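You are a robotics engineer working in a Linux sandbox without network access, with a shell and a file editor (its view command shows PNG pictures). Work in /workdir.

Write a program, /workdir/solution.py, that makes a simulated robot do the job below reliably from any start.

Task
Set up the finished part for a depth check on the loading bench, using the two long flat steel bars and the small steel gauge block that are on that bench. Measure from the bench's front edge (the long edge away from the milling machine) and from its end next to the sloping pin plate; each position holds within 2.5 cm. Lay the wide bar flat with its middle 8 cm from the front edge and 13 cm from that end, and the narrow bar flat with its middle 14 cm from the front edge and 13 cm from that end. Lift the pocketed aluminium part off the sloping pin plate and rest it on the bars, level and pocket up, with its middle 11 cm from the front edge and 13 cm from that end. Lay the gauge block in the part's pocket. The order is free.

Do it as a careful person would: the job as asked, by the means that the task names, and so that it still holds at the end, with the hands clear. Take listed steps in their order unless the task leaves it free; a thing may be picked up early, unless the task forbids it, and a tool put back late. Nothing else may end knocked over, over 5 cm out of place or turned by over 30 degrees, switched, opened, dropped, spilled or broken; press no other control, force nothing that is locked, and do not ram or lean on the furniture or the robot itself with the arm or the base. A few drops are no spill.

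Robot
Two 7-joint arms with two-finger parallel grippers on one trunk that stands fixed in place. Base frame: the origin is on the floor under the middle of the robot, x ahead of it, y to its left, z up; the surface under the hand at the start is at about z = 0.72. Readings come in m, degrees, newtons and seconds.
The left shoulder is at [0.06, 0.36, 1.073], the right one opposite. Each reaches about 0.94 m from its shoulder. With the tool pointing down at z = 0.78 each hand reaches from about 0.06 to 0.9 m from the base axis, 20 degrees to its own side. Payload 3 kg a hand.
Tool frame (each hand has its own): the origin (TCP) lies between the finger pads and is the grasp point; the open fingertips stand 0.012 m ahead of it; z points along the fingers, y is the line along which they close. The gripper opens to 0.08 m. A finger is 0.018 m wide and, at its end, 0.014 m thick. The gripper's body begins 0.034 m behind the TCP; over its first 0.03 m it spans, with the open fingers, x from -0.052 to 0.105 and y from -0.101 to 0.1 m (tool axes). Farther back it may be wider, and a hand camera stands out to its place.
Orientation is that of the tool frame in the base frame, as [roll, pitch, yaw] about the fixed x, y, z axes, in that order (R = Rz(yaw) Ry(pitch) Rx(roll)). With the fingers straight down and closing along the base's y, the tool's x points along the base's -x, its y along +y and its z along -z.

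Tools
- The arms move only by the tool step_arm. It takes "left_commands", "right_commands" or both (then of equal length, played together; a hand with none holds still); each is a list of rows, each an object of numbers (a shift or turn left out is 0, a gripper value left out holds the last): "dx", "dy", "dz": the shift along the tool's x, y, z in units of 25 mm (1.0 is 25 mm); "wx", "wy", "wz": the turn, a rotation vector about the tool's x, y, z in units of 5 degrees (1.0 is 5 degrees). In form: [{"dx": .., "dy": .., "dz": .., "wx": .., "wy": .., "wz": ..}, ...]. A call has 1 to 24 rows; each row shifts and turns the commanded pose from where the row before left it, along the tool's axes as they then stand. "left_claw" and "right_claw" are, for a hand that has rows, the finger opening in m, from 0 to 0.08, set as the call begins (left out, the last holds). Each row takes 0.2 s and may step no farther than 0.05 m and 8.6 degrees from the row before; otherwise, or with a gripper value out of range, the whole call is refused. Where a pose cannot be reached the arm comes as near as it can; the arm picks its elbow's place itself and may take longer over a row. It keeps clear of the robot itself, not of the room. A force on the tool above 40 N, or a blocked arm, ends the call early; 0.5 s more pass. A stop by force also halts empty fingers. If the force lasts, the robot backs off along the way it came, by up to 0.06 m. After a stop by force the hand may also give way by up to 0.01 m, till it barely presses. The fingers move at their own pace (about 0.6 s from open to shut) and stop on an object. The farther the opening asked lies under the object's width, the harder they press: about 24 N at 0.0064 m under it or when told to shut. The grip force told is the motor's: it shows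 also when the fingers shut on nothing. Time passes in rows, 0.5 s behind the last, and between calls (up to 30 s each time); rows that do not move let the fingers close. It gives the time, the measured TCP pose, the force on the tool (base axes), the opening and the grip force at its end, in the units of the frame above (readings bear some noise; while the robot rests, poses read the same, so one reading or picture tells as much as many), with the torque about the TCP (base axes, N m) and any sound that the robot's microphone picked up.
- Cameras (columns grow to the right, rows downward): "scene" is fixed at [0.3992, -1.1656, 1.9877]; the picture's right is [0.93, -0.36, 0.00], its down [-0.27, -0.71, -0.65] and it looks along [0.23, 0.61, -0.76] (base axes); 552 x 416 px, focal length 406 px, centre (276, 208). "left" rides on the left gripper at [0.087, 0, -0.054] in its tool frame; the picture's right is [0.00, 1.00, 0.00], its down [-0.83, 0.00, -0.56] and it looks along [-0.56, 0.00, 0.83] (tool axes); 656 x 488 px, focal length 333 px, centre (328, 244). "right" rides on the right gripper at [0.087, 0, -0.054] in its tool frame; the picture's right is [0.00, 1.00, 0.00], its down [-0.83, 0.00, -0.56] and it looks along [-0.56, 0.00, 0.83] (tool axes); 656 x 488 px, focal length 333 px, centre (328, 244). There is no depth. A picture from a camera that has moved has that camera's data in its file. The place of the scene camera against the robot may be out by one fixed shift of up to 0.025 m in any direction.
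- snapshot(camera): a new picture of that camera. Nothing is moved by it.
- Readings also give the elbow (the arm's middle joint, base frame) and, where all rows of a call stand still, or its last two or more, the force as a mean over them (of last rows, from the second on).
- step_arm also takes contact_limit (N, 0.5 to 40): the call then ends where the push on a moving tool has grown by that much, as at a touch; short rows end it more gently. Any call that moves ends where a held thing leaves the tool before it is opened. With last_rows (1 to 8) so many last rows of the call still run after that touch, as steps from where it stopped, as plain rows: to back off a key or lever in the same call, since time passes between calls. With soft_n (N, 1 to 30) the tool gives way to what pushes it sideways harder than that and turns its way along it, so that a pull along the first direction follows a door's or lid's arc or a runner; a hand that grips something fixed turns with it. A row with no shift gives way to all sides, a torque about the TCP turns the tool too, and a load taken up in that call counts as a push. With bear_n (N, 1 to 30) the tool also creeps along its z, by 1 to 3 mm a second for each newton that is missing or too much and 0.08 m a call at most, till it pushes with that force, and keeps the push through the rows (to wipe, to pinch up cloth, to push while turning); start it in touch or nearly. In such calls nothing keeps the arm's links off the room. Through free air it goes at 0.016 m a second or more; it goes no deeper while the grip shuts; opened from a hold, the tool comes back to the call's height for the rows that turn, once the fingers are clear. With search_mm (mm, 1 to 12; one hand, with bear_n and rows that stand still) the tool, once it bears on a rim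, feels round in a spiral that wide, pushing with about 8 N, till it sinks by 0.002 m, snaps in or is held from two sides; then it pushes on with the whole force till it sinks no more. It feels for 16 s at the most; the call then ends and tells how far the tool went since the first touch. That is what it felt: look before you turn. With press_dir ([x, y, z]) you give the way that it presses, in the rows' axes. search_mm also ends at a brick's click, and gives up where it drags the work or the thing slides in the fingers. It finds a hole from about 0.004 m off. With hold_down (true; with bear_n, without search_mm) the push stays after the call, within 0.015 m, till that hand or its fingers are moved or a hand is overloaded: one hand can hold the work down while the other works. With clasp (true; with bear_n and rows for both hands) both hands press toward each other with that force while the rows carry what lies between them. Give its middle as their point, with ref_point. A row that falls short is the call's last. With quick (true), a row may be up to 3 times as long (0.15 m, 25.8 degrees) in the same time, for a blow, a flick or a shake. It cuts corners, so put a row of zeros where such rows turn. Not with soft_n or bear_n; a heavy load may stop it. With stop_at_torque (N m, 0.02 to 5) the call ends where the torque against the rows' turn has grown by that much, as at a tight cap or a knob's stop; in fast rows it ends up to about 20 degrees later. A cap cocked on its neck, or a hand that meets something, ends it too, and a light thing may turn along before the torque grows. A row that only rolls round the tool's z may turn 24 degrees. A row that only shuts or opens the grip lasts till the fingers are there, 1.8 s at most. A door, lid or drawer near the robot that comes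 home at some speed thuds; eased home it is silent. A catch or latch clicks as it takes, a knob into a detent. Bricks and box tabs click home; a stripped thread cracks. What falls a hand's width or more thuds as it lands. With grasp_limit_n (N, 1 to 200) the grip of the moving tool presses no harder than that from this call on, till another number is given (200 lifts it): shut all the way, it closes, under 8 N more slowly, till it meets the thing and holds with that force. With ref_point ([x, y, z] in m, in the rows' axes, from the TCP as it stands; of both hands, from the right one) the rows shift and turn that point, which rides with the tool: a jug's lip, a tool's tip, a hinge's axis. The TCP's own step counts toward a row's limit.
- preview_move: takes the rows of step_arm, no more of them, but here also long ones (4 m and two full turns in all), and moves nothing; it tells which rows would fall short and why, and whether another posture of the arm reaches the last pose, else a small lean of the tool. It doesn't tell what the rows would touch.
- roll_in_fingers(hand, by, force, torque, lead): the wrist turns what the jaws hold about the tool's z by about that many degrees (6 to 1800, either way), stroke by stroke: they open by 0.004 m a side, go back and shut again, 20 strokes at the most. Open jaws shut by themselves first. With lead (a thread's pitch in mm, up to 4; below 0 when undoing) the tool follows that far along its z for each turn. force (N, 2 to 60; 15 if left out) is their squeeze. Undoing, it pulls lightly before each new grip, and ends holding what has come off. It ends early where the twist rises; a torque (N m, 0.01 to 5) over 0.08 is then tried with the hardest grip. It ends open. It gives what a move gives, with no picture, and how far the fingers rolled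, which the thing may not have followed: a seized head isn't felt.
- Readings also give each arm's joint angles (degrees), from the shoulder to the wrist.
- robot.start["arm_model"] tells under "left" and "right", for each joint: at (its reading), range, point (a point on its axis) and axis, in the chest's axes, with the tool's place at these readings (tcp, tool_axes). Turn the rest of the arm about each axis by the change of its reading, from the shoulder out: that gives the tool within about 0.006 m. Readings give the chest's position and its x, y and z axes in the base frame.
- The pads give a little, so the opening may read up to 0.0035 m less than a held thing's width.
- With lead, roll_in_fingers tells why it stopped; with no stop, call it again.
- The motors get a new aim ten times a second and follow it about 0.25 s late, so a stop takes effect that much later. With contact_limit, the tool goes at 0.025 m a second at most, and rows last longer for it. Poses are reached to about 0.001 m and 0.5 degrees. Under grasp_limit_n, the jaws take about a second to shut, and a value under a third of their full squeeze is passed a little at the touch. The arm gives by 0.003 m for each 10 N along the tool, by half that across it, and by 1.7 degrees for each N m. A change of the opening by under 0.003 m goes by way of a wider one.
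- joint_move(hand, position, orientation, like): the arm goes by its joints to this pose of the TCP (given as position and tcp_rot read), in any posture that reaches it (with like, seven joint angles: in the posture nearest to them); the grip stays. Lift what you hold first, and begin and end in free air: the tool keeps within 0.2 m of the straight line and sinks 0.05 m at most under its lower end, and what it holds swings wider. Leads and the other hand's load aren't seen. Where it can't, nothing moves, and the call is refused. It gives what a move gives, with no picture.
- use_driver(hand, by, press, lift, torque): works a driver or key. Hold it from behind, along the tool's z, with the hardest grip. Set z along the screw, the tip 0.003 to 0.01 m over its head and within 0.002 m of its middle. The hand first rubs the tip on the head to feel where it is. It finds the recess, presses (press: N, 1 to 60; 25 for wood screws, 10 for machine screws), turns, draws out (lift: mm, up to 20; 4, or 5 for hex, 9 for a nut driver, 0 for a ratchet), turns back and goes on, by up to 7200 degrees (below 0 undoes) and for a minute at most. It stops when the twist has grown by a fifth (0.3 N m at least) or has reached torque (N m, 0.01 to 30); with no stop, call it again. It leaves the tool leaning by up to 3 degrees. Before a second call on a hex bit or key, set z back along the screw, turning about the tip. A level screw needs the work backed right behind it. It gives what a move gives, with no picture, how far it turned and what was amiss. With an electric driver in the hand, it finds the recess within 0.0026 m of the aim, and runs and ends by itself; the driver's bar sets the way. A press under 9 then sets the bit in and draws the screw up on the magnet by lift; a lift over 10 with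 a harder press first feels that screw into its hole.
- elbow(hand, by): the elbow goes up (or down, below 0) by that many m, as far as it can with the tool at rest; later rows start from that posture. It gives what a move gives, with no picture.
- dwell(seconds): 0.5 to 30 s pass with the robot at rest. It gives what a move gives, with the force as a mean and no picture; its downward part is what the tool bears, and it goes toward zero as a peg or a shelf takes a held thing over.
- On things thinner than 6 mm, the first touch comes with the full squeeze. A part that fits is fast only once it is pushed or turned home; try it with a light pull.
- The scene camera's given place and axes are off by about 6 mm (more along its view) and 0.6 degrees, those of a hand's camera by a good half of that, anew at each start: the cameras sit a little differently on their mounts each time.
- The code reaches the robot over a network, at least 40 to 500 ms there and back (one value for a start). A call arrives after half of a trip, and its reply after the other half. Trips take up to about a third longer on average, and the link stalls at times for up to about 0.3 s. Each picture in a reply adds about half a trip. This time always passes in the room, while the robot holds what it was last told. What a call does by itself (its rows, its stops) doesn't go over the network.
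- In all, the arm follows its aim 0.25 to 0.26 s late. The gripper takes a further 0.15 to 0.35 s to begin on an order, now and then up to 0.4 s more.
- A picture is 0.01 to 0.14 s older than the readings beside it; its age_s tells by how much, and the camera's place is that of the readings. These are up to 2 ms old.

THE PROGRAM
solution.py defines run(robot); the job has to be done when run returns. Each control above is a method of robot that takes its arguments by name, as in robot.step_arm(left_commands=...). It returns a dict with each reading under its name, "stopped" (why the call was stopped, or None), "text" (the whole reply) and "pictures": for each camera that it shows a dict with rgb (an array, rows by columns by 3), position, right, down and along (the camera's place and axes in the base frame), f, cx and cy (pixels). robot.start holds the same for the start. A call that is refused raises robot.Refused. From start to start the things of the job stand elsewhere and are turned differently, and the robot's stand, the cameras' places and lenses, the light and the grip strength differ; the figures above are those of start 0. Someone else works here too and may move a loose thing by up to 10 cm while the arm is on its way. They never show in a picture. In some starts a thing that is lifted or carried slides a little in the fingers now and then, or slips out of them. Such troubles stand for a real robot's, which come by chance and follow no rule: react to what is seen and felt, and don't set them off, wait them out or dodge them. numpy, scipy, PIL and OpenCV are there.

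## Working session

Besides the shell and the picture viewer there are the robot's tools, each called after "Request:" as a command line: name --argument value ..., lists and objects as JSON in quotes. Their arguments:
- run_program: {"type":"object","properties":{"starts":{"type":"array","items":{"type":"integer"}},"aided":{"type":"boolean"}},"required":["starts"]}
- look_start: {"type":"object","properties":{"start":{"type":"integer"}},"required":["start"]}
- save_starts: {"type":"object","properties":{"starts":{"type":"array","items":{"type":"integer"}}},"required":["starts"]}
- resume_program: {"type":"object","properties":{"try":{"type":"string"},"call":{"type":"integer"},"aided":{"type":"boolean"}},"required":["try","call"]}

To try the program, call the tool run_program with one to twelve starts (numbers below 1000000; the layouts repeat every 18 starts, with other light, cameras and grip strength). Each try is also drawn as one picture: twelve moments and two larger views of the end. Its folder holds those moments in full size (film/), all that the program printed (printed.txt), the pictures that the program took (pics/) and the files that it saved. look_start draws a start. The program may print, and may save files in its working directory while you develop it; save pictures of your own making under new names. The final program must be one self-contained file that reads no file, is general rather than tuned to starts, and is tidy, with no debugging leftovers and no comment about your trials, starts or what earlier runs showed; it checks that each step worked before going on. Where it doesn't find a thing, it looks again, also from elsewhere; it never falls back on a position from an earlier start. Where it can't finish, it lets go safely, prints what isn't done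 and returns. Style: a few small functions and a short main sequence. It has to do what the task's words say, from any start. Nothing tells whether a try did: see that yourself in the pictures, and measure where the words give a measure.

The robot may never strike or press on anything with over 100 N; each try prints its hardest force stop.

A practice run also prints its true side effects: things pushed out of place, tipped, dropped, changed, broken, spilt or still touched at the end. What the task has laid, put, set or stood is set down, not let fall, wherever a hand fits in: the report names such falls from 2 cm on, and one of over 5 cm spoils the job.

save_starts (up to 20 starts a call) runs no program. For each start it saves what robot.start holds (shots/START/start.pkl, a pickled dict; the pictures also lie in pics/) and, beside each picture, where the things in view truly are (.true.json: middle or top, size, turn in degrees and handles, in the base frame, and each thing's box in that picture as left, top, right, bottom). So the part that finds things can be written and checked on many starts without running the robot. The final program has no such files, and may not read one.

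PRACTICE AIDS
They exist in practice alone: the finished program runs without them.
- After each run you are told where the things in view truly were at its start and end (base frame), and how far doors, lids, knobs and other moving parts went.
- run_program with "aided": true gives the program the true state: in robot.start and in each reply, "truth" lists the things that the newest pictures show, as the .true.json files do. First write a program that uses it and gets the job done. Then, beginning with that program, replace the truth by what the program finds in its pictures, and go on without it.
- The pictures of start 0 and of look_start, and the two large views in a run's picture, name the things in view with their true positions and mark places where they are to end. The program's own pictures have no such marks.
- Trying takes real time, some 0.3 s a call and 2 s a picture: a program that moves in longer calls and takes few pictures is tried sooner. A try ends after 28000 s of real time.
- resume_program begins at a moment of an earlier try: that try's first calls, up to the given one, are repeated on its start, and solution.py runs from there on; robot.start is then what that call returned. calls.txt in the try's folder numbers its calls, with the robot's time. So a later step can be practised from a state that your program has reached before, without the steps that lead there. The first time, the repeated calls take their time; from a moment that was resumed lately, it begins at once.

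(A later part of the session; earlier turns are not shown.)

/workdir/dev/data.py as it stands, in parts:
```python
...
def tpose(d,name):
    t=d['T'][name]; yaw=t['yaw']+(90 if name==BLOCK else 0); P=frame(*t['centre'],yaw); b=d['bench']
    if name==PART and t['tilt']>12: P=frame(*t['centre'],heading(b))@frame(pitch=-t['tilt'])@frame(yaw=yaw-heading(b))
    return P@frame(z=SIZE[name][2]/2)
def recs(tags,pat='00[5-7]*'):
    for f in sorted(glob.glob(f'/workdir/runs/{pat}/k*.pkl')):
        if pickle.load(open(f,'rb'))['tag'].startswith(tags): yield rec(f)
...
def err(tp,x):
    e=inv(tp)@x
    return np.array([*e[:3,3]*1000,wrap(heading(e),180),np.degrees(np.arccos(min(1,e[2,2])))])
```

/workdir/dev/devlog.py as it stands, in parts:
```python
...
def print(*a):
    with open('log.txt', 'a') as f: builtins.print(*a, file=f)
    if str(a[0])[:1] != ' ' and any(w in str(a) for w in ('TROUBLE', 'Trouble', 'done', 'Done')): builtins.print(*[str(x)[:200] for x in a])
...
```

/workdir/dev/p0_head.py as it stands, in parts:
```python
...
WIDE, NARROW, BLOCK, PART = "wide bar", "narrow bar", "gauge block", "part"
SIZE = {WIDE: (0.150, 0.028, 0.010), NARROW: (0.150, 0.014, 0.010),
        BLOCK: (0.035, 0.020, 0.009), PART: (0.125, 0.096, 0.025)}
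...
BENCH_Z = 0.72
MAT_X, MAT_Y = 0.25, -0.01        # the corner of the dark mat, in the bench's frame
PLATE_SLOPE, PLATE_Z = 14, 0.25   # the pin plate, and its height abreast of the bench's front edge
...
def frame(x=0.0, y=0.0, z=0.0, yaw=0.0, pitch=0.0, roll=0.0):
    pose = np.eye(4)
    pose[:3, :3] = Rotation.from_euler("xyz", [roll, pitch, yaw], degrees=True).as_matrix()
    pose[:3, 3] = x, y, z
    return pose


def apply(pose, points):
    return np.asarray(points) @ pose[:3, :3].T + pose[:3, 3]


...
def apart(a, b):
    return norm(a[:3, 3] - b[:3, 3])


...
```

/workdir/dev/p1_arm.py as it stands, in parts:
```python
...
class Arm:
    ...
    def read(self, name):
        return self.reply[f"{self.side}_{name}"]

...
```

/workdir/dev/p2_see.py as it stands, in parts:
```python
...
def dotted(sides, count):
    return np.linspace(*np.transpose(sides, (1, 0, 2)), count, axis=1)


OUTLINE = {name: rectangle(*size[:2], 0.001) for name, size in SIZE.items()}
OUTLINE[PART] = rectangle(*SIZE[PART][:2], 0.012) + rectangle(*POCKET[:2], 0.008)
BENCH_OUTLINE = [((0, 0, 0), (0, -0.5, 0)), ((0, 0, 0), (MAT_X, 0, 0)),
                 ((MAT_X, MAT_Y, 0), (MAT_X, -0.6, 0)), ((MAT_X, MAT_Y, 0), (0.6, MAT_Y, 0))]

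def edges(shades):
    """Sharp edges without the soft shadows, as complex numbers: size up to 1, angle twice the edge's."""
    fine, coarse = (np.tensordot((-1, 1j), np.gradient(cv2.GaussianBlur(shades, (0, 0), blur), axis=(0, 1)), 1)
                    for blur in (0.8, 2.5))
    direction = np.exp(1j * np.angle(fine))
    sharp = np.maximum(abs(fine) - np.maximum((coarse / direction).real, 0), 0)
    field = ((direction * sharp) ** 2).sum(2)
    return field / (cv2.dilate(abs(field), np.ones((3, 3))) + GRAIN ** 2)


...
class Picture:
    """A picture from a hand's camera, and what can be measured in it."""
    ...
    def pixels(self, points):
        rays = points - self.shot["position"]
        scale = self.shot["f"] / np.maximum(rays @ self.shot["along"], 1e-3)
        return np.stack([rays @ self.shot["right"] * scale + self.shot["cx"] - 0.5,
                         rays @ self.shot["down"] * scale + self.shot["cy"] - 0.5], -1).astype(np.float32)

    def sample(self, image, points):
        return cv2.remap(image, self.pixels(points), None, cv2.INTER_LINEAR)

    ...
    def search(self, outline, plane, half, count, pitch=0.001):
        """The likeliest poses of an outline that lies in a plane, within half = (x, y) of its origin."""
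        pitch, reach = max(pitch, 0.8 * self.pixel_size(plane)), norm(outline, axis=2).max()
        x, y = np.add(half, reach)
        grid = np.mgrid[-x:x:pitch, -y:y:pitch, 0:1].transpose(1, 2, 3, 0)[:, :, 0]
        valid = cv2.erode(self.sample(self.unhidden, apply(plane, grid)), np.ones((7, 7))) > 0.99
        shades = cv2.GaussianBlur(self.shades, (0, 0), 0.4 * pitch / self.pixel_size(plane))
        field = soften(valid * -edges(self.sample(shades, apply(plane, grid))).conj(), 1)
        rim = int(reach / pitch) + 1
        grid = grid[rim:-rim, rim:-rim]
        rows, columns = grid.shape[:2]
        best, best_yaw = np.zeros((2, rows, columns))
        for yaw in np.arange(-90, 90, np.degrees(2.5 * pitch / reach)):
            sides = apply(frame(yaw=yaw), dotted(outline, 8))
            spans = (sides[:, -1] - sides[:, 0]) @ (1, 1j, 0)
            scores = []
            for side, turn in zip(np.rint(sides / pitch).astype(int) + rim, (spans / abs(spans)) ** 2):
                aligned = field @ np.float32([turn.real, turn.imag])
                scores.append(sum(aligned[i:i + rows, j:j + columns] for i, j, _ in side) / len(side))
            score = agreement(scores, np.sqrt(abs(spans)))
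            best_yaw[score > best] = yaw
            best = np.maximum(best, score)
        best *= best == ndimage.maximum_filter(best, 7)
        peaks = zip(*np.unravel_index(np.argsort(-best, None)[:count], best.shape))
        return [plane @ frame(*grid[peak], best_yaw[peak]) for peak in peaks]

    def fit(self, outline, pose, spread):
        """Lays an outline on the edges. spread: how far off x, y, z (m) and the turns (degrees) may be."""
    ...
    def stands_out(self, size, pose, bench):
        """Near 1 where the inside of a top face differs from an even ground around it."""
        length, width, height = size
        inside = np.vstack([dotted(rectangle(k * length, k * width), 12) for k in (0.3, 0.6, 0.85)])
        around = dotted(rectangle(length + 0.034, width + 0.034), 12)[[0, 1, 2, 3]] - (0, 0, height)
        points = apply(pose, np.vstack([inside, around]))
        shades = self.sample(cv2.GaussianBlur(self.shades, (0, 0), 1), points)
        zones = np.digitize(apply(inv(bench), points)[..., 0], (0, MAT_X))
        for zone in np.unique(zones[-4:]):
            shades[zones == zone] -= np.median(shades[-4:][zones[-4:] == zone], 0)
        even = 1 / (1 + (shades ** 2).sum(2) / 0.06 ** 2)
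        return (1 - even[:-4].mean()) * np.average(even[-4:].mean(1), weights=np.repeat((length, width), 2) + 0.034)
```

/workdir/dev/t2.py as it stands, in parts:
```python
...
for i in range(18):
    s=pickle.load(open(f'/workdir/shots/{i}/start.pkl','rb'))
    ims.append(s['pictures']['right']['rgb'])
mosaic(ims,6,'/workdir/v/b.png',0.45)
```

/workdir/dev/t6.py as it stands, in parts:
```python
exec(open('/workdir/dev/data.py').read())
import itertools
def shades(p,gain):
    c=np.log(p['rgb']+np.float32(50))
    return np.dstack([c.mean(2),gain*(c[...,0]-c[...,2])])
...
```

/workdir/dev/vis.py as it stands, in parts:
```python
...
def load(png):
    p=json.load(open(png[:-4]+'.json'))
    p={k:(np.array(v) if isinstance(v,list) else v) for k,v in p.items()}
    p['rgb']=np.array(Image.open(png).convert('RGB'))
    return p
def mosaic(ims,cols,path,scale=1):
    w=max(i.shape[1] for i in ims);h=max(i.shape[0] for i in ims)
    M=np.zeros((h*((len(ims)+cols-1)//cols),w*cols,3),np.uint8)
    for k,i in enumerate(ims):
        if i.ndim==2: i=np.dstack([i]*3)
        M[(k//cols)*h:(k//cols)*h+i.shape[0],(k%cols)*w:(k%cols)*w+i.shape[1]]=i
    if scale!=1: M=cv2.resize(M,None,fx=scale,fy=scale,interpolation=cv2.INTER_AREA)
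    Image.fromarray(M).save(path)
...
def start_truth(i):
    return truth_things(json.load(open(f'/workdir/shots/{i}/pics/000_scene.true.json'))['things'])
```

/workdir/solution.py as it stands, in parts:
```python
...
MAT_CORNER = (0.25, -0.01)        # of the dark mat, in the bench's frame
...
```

```bash
cd /workdir && python3 - <<'E'
s=open('/workdir/dev/p2_see.py').read()
a=s.index('BENCH_OUTLINE'); b=s.index('def edges')
s=s[:a]+'''MAT_OUTLINE = np.add([((0, 0, 0), (0, -0.05, 0)), ((0, 0, 0), (0, -0.5, 0)), ((0, 0, 0), (0.35, 0, 0))], MAT_CORNER)
BENCH_OUTLINE = [((0, 0, 0), (0, -0.5, 0)), ((0, 0, 0), (MAT_CORNER[0], 0, 0)), *MAT_OUTLINE]


'''+s[b:]
s=s.replace("(0, MAT_X))","(0, MAT_CORNER[0]))")
s+='''def bench_in(picture):
    """The bench's frame, told by its two edges and by the dark mat's corner, or None."""
    def rated(guess):
        score, pose = picture.fit(BENCH_OUTLINE, guess, (0.006, 0.006, 0, 0, 0, 1))
        on_mat, beside = (picture.sample(picture.shades[..., 0], apply(pose, dotted(MAT_OUTLINE, 20) + shift))
                          for shift in ((0.01, -0.01, 0), (-0.005, 0.005, 0)))
        return score + np.median(beside - on_mat, axis=1).min(), pose

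    corners = picture.search(MAT_OUTLINE - MAT_CORNER, frame(0.7, 0, BENCH_Z), (0.5, 0.6), 12, 0.004)
    return sorted((rated(corner @ inv(frame(*MAT_CORNER))) for corner in corners), key=lambda r: -r[0])


'''
open('/workdir/dev/p2_see.py','w').write(s)
s=open('/workdir/dev/p0_head.py').read()
s=s.replace("MAT_X, MAT_Y = 0.25, -0.01        # the corner of the dark mat","MAT_CORNER = (0.25, -0.01, 0)     # of the dark mat")
open('/workdir/dev/p0_head.py','w').write(s)
E
cat > dev/t3.py <<'E'
exec(open('/workdir/dev/data.py').read())
from vis import start_truth
def rep(P,b):
    f=bench_in(P); bad=[s for s,x in f if apart(x,b)>0.02]
    return f"{f[0][0]:.2f}/{max(bad):.2f}{np.round(err(b@frame(0.11,-0.13),f[0][1]@frame(0.11,-0.13))[[0,1,3]]).astype(int)}"
o=[]
for i in range(18):
    s=pickle.load(open(f'/workdir/shots/{i}/start.pkl','rb')); t=start_truth(i)['bench']
    b=frame(*t['top'],t['yaw']+90)@frame(-0.35,0.6)
    tool=frame(*s['right_position'],*s['right_tcp_rot'][::-1])
    o.append(rep(Picture(s['pictures']['right'],tool,0.08),b))
print(*o)
print(*[rep(d['P'],d['bench']) for d in recs(('survey',)) if d['tag']=='survey'])
E
python3 dev/t3.py; grep -h -B0 "TROUBLE" runs/00[4-7]*/log.txt | grep -v now | cut -c1-32 | sort | uniq -c
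```

```text
0.84/0.38[2 1 0] 0.80/0.31[-2 -7  0] 0.88/0.35[-3  0  0] 0.89/0.27[ 0 -1  0] 0.84/0.34[0 4 0] 0.94/0.53[-5 -1  0] 0.79/0.26[7 3 0] 0.80/0.31[5 7 0] 0.96/0.30[ 5 -8  0] 0.95/0.28[ 8 -8  0] 0.87/0.33[-1 -5  0] 0.87/0.32[-4 -5  0] 0.84/0.34[ 0 -1  0] 0.87/0.32[ 2 -2  0] 0.70/0.56[ 2 -2 -1] 0.96/0.30[ 1 -4  0] 0.86/0.34[1 1 0] 0.84/0.35[ 1 -5  0]
0.87/0.35[ 1 -5  0] 0.83/0.38[-2 -7  0] 0.89/0.32[-4 -4  0] 0.30/0.30[-246   65    0] 0.88/0.31[ 1 -5  0] 0.84/0.28[ 1 -1  0] 0.85/0.29[-5 -1  0] 0.87/0.32[9 0 0] 0.82/0.53[-3 -2  0] 0.88/0.30[1 1 0] 0.85/0.31[-4 -2  0] 0.73/0.39[3 3 0] 0.84/0.34[-1  4  0] 0.87/0.29[ 7 -5  0] 0.73/0.30[-1  4 -1] 0.83/0.30[-4 -3  0] 0.84/0.30[3 4 0] 0.85/0.32[ 0 -1  0] 0.85/0.32[5 5 0]
     92 --
      2 TROUBLE gauge block MISSED {'nam
      1 TROUBLE gauge block MOVED before
      8 TROUBLE gauge block no plan
      3 TROUBLE gauge block the left arm
      5 TROUBLE gauge block the right ar
      1 TROUBLE narrow bar LOST at way 0
      2 TROUBLE narrow bar MISSED {'name
      3 TROUBLE narrow bar MOVED before 
      3 TROUBLE narrow bar the right arm
      4 TROUBLE part no plan
      7 TROUBLE part the left arm stoppe
      5 TROUBLE part the right arm stopp
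      1 TROUBLE wide bar MISSED {'name':
      3 TROUBLE wide bar MOVED before ne
      1 TROUBLE wide bar the right arm s
```

```bash
cd /workdir && sed -i 's/np.degrees(2.5 \* pitch \/ reach)/np.degrees(2 * pitch \/ reach)/' dev/p2_see.py && cat > dev/t4.py <<'E'
exec(open('/workdir/dev/data.py').read())
res={}
rng=np.random.default_rng(1)
for d in recs(tuple(sys.argv[1].split(','))):
    if 'bench' not in d: continue
    P=d['P']; b=d['bench']; tag=d['tag']
    name=PART if tag in('plate','goal end','held gauge block') else tag.split(' ',1)[1]
    if name not in d['T'] or d['T'][name]['tilt']>40: continue
    tp=tpose(d,name); O=OUTLINE[name]
    sp=(0.002,0.002,0.003,0,0,1.5) if name!=PART else (0.002,0.002,0.003,2,2,1.5)
    if tag[:4] in('near','held'):
        s,x=P.fit(O,tp@frame(0.002,-0.002,0.001,1),sp)
        neg=[P.fit(O,tp@frame(*m,0,w),sp)[0] for m,w in (((0.04,0),0),((-0.04,0),0),((0,0.03),0),((0.01,-0.012),10),((-0.02,0.005),-5))]
        res.setdefault(tag,[]).append((s,max(neg),*err(tp,x)))
    else:
        pl=tp@frame(0.01,0.02,0,20) if name==PART else frame(*tp[:3,3])@frame(0.01,0.02)
        c=P.search(O,pl,(0.11,0.11),6)
        f=[P.fit(O,x,sp) for x in c]
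        f=sorted([(s,P.stands_out(SIZE[name],x,b),x) for s,x in f],key=lambda v:-v[0])
        g=[v for v in f if apart(v[2],tp)<0.012]+[(0,0,tp)]; bad=[v for v in f if apart(v[2],tp)>0.025]+[(0,0,tp)]
        res.setdefault(tag,[]).append((g[0][0],bad[0][0],*err(tp,g[0][2]),g[0][0]*g[0][1],max(v[0]*v[1] for v in bad)))
for k,v in res.items():
    v=np.array(v); print(k,len(v),'true',np.round(np.sort(v[:,0])[[0,1,2,len(v)//2]],2),'false',np.round(np.sort(v[:,1])[[len(v)//2,-2,-1]],2),'rms',np.round(np.sqrt((v[:,2:7]**2).mean(0)),1),'max',np.round(abs(v[:,2:7]).max(0),1),*([np.round(np.sort(v[:,7])[:3],2),np.round(np.sort(v[:,8])[-3:],2)] if v.shape[1]>7 else []))
E
export OMP_NUM_THREADS=1 OPENBLAS_NUM_THREADS=1
python3 dev/t4.py hover,plate,goal & python3 dev/t4.py "near,laid,held gauge"; wait
```

```text
near wide bar 24 true [0.38 0.38 0.41 0.48] false [0.37 0.44 0.48] rms [2.8 2.7 2.6 0.3 0. ] max [4.8 9.6 6.1 0.7 0. ]
laid wide bar 19 true [0.4  0.43 0.44 0.48] false [0.32 0.38 0.38] rms [2.8 1.7 2.7 0.3 0. ] max [6.  4.3 6.2 0.6 0. ] [0.1  0.12 0.13] [0.11 0.12 0.13]
near narrow bar 24 true [0.41 0.45 0.46 0.49] false [0.39 0.44 0.44] rms [5.3 1.9 3.  0.3 0. ] max [22.4  4.5  6.8  0.5  0. ]
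laid narrow bar 18 true [0.43 0.44 0.45 0.48] false [0.33 0.38 0.42] rms [2.7 1.7 2.7 0.3 0. ] max [6.  4.1 5.2 0.4 0. ] [0.07 0.08 0.08] [0.09 0.09 0.1 ]
near part 26 true [0.32 0.32 0.34 0.44] false [0.24 0.35 0.35] rms [2.4 2.6 3.1 0.4 2. ] max [4.8 6.  6.1 0.8 5.8]
laid part 14 true [0.53 0.54 0.55 0.56] false [0.16 0.24 0.25] rms [2.8 2.  2.6 0.2 2.3] max [5.1 4.6 5.3 0.5 8.4] [0.18 0.2  0.2 ] [0.07 0.08 0.09]
near gauge block 23 true [0.08 0.41 0.42 0.52] false [0.28 0.51 0.54] rms [3.6 1.6 3.4 0.7 0. ] max [5.3 4.5 7.5 2.3 0. ]
held gauge block 15 true [0.3  0.31 0.35 0.42] false [0.23 0.32 0.38] rms [1.2 3.1 2.6 0.3 3. ] max [2.7 6.3 5.6 0.7 8.8]
laid gauge block 15 true [0.3  0.37 0.38 0.45] false [0.27 0.36 0.36] rms [4.8 1.3 3.6 0.6 0. ] max [10.1  3.   7.8  1.4  0. ] [0.1  0.11 0.11] [0.11 0.12 0.13]
plate 38 true [0.39 0.39 0.42 0.5 ] false [0.24 0.3  0.32] rms [2.  2.5 4.7 0.6 3.4] max [ 3.6  6.5 11.3  1.9  9.8] [0.03 0.04 0.04] [0.09 0.09 0.1 ]
hover wide bar 24 true [0.4  0.42 0.42 0.47] false [0.27 0.4  0.43] rms [2.9 1.6 2.6 0.2 0. ] max [5.7 4.3 6.6 0.5 0. ] [0.14 0.15 0.16] [0.15 0.15 0.16]
hover narrow bar 24 true [0.43 0.45 0.45 0.48] false [0.29 0.35 0.36] rms [2.9 1.7 3.2 0.2 0. ] max [4.9 4.3 6.9 0.4 0. ] [0.08 0.12 0.14] [0.16 0.18 0.23]
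hover part 26 true [0.43 0.43 0.43 0.47] false [0.18 0.24 0.25] rms [2.6 2.7 3.1 0.4 2.6] max [4.9 6.  5.4 0.6 7.2] [0.03 0.04 0.04] [0.08 0.09 0.1 ]
hover gauge block 23 true [0.37 0.4  0.45 0.57] false [0.26 0.37 0.37] rms [3.2 1.7 3.5 0.4 0. ] max [5.  4.6 6.9 1.1 0. ] [0.21 0.22 0.28] [0.12 0.13 0.13]
goal end 18 true [0.   0.   0.31 0.54] false [0.22 0.29 0.3 ] rms [2.1 3.5 2.6 0.3 3.8] max [ 4.7  6.7  6.   0.6 10.3] [0.   0.   0.05] [0.1  0.13 0.13]
```

```bash
cd /workdir && grep -h "plan " runs/006_start3/log.txt runs/007_start21/log.txt runs/006_start11/log.txt runs/006_start17/log.txt | cut -c1-130; cat > dev/t4.py <<'E'
exec(open('/workdir/dev/data.py').read())
ims=[]
for d in recs(('close','hover gauge','near gauge'),'006_start3'):
    P=d['P'];b=d['bench'];img=P.shot['rgb'].copy()
    print(d['tag'],np.round(apply(inv(b),P.shot['position']),3),np.round((inv(b)@tpose(d,BLOCK))[:2,3],3) if BLOCK in d['T'] else '')
    ims.append(img)
for i in (3,10):
    s=pickle.load(open(f'/workdir/shots/{i}/start.pkl','rb'))
    ims.append(s['pictures']['scene']['rgb'])
mosaic(ims[:6],3,'/workdir/v/a.png',0.9)
E
python3 dev/t4.py
```

```text
  plan 2.6 right lean 0 width 0.028 [ 0.595 -0.61   0.732] [0.52, 25.046, 0.562, -17.473]
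  plan 3.3 right lean 0 width 0.028 [ 0.601 -0.664  0.732] [0.549, 34.333, 0.562, -17.473]
  plan 2.9 right lean 0 width 0.014 [ 0.4   -0.569  0.732] [0.339, 31.579, 0.591, -12.873]
  plan 14.6 left lean 0 width 0.0235 [0.708 0.245 0.951] [0.535, 97.374, 0.705, 131.133]
  plan 19.3 left lean 0 width 0.0235 [0.708 0.245 0.951] [0.535, -82.626, 0.705, -48.867]
  plan 20.6 left lean 0 width 0.0235 [0.708 0.245 0.951] [0.535, 97.374, 0.695, 131.079]
  plan 22.6 left lean -8 width 0.0235 [0.707 0.246 0.952] [0.519, 100.549, 0.703, 132.956]
  plan 22.6 left lean 8 width 0.0235 [0.707 0.246 0.952] [0.552, 94.345, 0.707, 129.321]
  plan 23.1 left lean 0 width 0.0235 [0.757 0.196 0.969] [0.593, -78.975, 0.705, 131.133]
  plan 25.3 left lean 0 width 0.0235 [0.708 0.245 0.951] [0.535, -82.626, 0.695, -48.921]
  plan 25.5 left lean 0 width 0.0235 [0.757 0.196 0.969] [0.593, 101.025, 0.705, -48.867]
  plan 26.6 left lean 0 width 0.0235 [0.707 0.246 0.954] [0.546, 98.129, 0.705, 131.133]
  plan 26.7 left lean 0 width 0.0235 [0.707 0.246 0.954] [0.524, 96.539, 0.705, 131.133]
  plan 27.2 left lean 8 width 0.0235 [0.707 0.246 0.952] [0.519, -79.451, 0.703, -47.044]
  plan 27.4 left lean -8 width 0.0235 [0.707 0.246 0.952] [0.552, -85.655, 0.707, -50.679]
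  plan 14.6 left lean 0 width 0.0235 [0.708 0.245 0.951] [0.535, 97.374, 0.705, 131.133]
  plan 19.3 left lean 0 width 0.0235 [0.708 0.245 0.951] [0.535, -82.626, 0.705, -48.867]
  plan 20.6 left lean 0 width 0.0235 [0.708 0.245 0.951] [0.535, 97.374, 0.695, 131.079]
  plan 22.6 left lean -8 width 0.0235 [0.707 0.246 0.952] [0.519, 100.549, 0.703, 132.956]
  plan 22.6 left lean 8 width 0.0235 [0.707 0.246 0.952] [0.552, 94.345, 0.707, 129.321]
  plan 23.1 left lean 0 width 0.0235 [0.757 0.196 0.969] [0.593, -78.975, 0.705, 131.133]
  plan 25.3 left lean 0 width 0.0235 [0.708 0.245 0.951] [0.535, -82.626, 0.695, -48.921]
  plan 25.5 left lean 0 width 0.0235 [0.757 0.196 0.969] [0.593, 101.025, 0.705, -48.867]
  plan 26.6 left lean 0 width 0.0235 [0.707 0.246 0.954] [0.546, 98.129, 0.705, 131.133]
  plan 26.7 left lean 0 width 0.0235 [0.707 0.246 0.954] [0.524, 96.539, 0.705, 131.133]
  plan 27.2 left lean 8 width 0.0235 [0.707 0.246 0.952] [0.519, -79.451, 0.703, -47.044]
  plan 27.4 left lean -8 width 0.0235 [0.707 0.246 0.952] [0.552, -85.655, 0.707, -50.679]
  plan 14.6 left lean 0 width 0.0235 [0.708 0.245 0.951] [0.535, 97.374, 0.705, 131.133]
  plan 19.3 left lean 0 width 0.0235 [0.708 0.245 0.951] [0.535, -82.626, 0.705, -48.867]
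  plan 20.6 left lean 0 width 0.0235 [0.708 0.245 0.951] [0.535, 97.374, 0.695, 131.079]
  plan 22.6 left lean -8 width 0.0235 [0.707 0.246 0.952] [0.519, 100.549, 0.703, 132.956]
  plan 22.6 left lean 8 width 0.0235 [0.707 0.246 0.952] [0.552, 94.345, 0.707, 129.321]
  plan 23.1 left lean 0 width 0.0235 [0.757 0.196 0.969] [0.593, -78.975, 0.705, 131.133]
  plan 25.3 left lean 0 width 0.0235 [0.708 0.245 0.951] [0.535, -82.626, 0.695, -48.921]
  plan 25.5 left lean 0 width 0.0235 [0.757 0.196 0.969] [0.593, 101.025, 0.705, -48.867]
  plan 26.6 left lean 0 width 0.0235 [0.707 0.246 0.954] [0.546, 98.129, 0.705, 131.133]
  plan 26.7 left lean 0 width 0.0235 [0.707 0.246 0.954] [0.524, 96.539, 0.705, 131.133]
  plan 27.2 left lean 8 width 0.0235 [0.707 0.246 0.952] [0.519, -79.451, 0.703, -47.044]
  plan 27.4 left lean -8 width 0.0235 [0.707 0.246 0.952] [0.552, -85.655, 0.707, -50.679]
  plan 14.6 left lean 0 width 0.0235 [0.708 0.245 0.951] [0.535, 97.374, 0.705, 131.133]
  plan 19.3 left lean 0 width 0.0235 [0.708 0.245 0.951] [0.535, -82.626, 0.705, -48.867]
  plan 20.6 left lean 0 width 0.0235 [0.708 0.245 0.951] [0.535, 97.374, 0.695, 131.079]
  plan 22.6 left lean -8 width 0.0235 [0.707 0.246 0.952] [0.519, 100.549, 0.703, 132.956]
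  plan 22.6 left lean 8 width 0.0235 [0.707 0.246 0.952] [0.552, 94.345, 0.707, 129.321]
  plan 23.1 left lean 0 width 0.0235 [0.757 0.196 0.969] [0.593, -78.975, 0.705, 131.133]
  plan 25.3 left lean 0 width 0.0235 [0.708 0.245 0.951] [0.535, -82.626, 0.695, -48.921]
  plan 25.5 left lean 0 width 0.0235 [0.757 0.196 0.969] [0.593, 101.025, 0.705, -48.867]
  plan 26.6 left lean 0 width 0.0235 [0.707 0.246 0.954] [0.546, 98.129, 0.705, 131.133]
  plan 26.7 left lean 0 width 0.0235 [0.707 0.246 0.954] [0.524, 96.539, 0.705, 131.133]
  plan 27.2 left lean 8 width 0.0235 [0.707 0.246 0.952] [0.519, -79.451, 0.703, -47.044]
  plan 27.4 left lean -8 width 0.0235 [0.707 0.246 0.952] [0.552, -85.655, 0.707, -50.679]
  plan 2.6 right lean 0 width 0.028 [ 0.595 -0.61   0.732] [0.52, 25.025, 0.562, -17.487]
  plan 2.9 right lean 0 width 0.014 [ 0.4   -0.569  0.732] [0.339, 31.547, 0.591, -12.888]
  plan 14.6 left lean 0 width 0.0235 [0.708 0.245 0.951] [0.535, 97.355, 0.704, 131.117]
  plan 14.0 left lean 0 width 0.0235 [0.679 0.218 0.951] [0.511, 117.348, 0.704, 131.117]
  plan 14.0 left lean 0 width 0.0235 [0.678 0.218 0.951] [0.51, 117.365, 0.704, 131.117]
  plan 14.0 left lean 0 width 0.0235 [0.678 0.218 0.951] [0.51, 117.365, 0.704, 131.117]
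  plan 1.6 right lean 0 width 0.028 [ 0.645 -0.212  0.732] [0.533, 30.814, 0.569, 10.826]
  plan 2.0 right lean 0 width 0.014 [ 0.691 -0.29   0.732] [0.563, 38.68, 0.618, 13.621]
  plan 2.2 right lean 0 width 0.0235 [0.398 0.323 0.969] [0.659, -22.156, 0.618, 13.889]
  plan 39.5 right lean 30 width 0.035 [ 0.912 -0.291  0.734] [0.711, 162.592, 0.528, 96.815]
  plan 11.1 right lean 8 width 0.02 [ 0.848 -0.271  0.733] [0.709, 63.591, 0.568, 100.936]
  plan 0.8 right lean 0 width 0.028 [ 0.601 -0.073  0.732] [0.541, 17.058, 0.597, 7.277]
  plan 2.8 right lean 0 width 0.014 [ 0.715 -0.391  0.732] [0.583, 47.719, 0.644, 10.206]
  plan 2.4 right lean 0 width 0.014 [ 0.698 -0.392  0.734] [0.566, 40.881, 0.644, 10.206]
  plan 0.9 right lean 0 width 0.014 [ 0.672 -0.172  0.734] [0.568, 19.93, 0.644, 10.206]
  plan 0.9 right lean 0 width 0.014 [ 0.673 -0.172  0.734] [0.569, 19.956, 0.644, 10.206]
  plan 2.2 right lean 0 width 0.0235 [0.398 0.373 0.969] [0.705, -23.582, 0.645, 10.488]
  plan 38.8 right lean 36 width 0.02 [ 0.914 -0.258  0.734] [0.709, 105.158, 0.546, 90.271]
close [ 0.112 -0.598  0.405] [ 0.482 -0.381]
close [ 0.108 -0.301  0.405] [ 0.482 -0.381]
```

View /workdir/v/a.png

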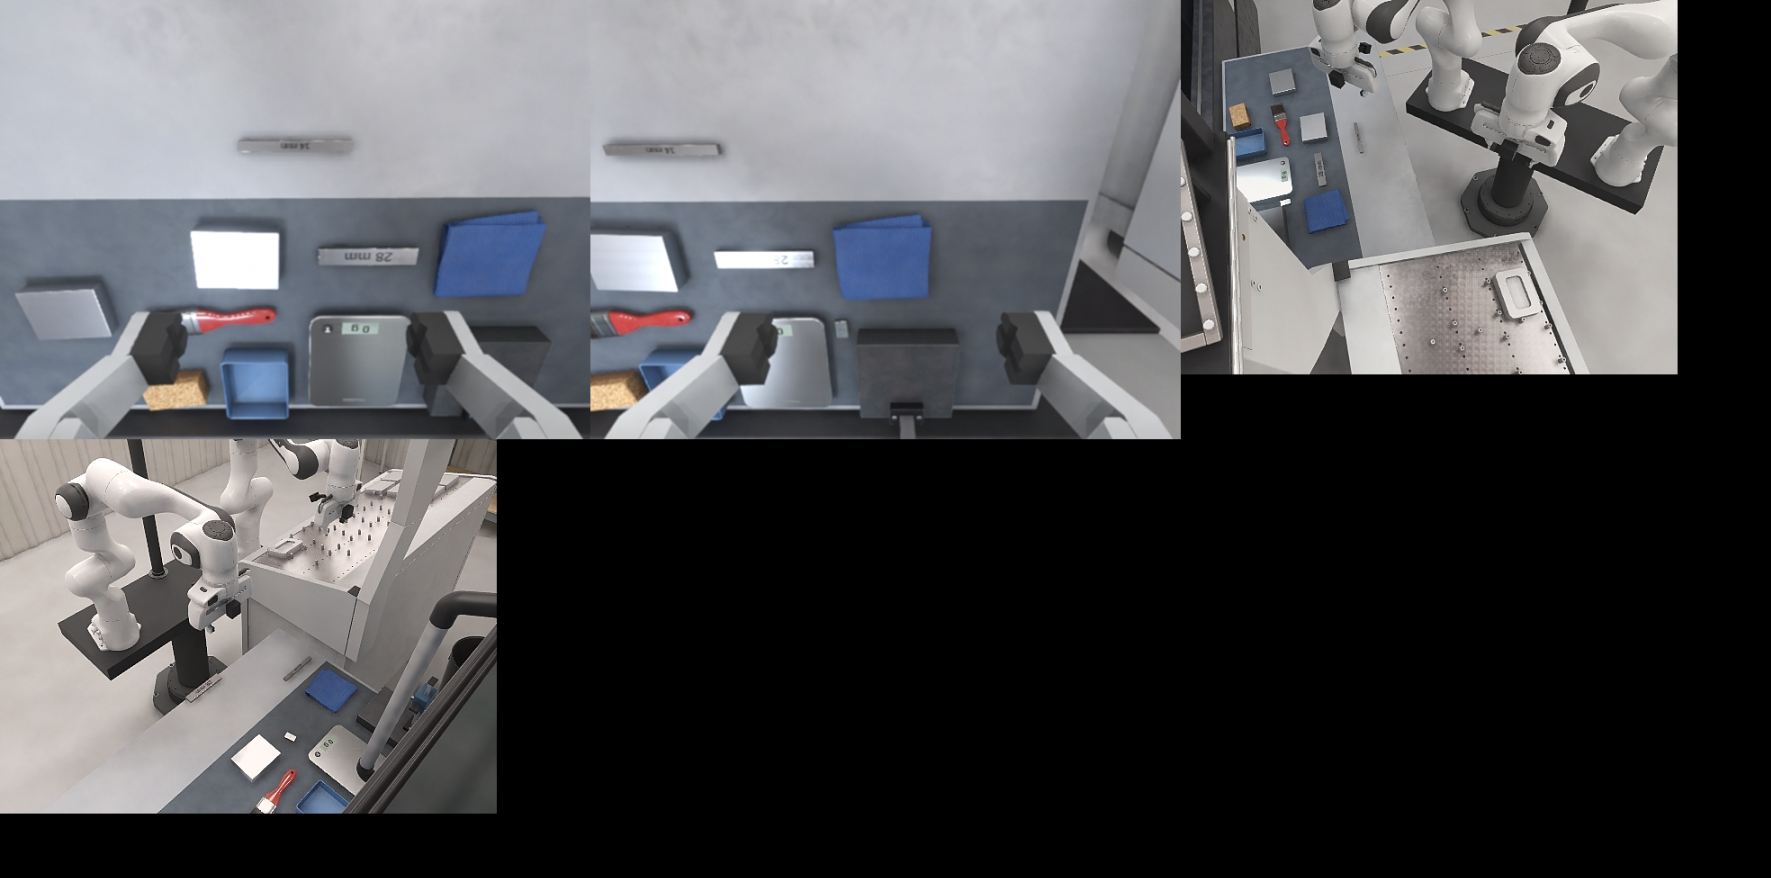

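```bash
cd /workdir && cat > dev/t4.py <<'E'
exec(open('/workdir/dev/data.py').read())
from vis import start_truth
ims=[]
def box(P,b,img,lo,hi,col):
    c=np.array(list(product(*zip(lo,hi)))); u=P.pixels(apply(b,c))
    for i,j in product(range(8),repeat=2):
        if i<j and (c[i]!=c[j]).sum()==1 and abs(u[[i,j]]).max()<5000: cv2.line(img,tuple(map(int,u[i])),tuple(map(int,u[j])),col,1)
for i,cam in ((3,'scene'),(10,'scene'),(0,'scene'),(17,'scene'),(10,'right'),(3,'right')):
    s=pickle.load(open(f'/workdir/shots/{i}/start.pkl','rb')); t=start_truth(i)['bench']
    b=frame(*t['top'],t['yaw']+90)@frame(-0.35,0.6)
    P=Picture(s['pictures'][cam],np.eye(4),0.08); img=P.shot['rgb'].copy()
    box(P,b,img,(0.57,-0.29,0.04),(0.66,-0.13,0.35),(255,0,0))
    box(P,b,img,(0.26,0.02,0.3),(0.32,0.08,0.8),(0,255,0))
    box(P,b,img,(0.68,-0.5,0.3),(0.72,-0.4,0.7),(255,255,0))
    ims.append(img)
mosaic(ims[:6],3,'/workdir/v/a.png',1)
E
python3 dev/t4.py
```

```text
(no output)
```

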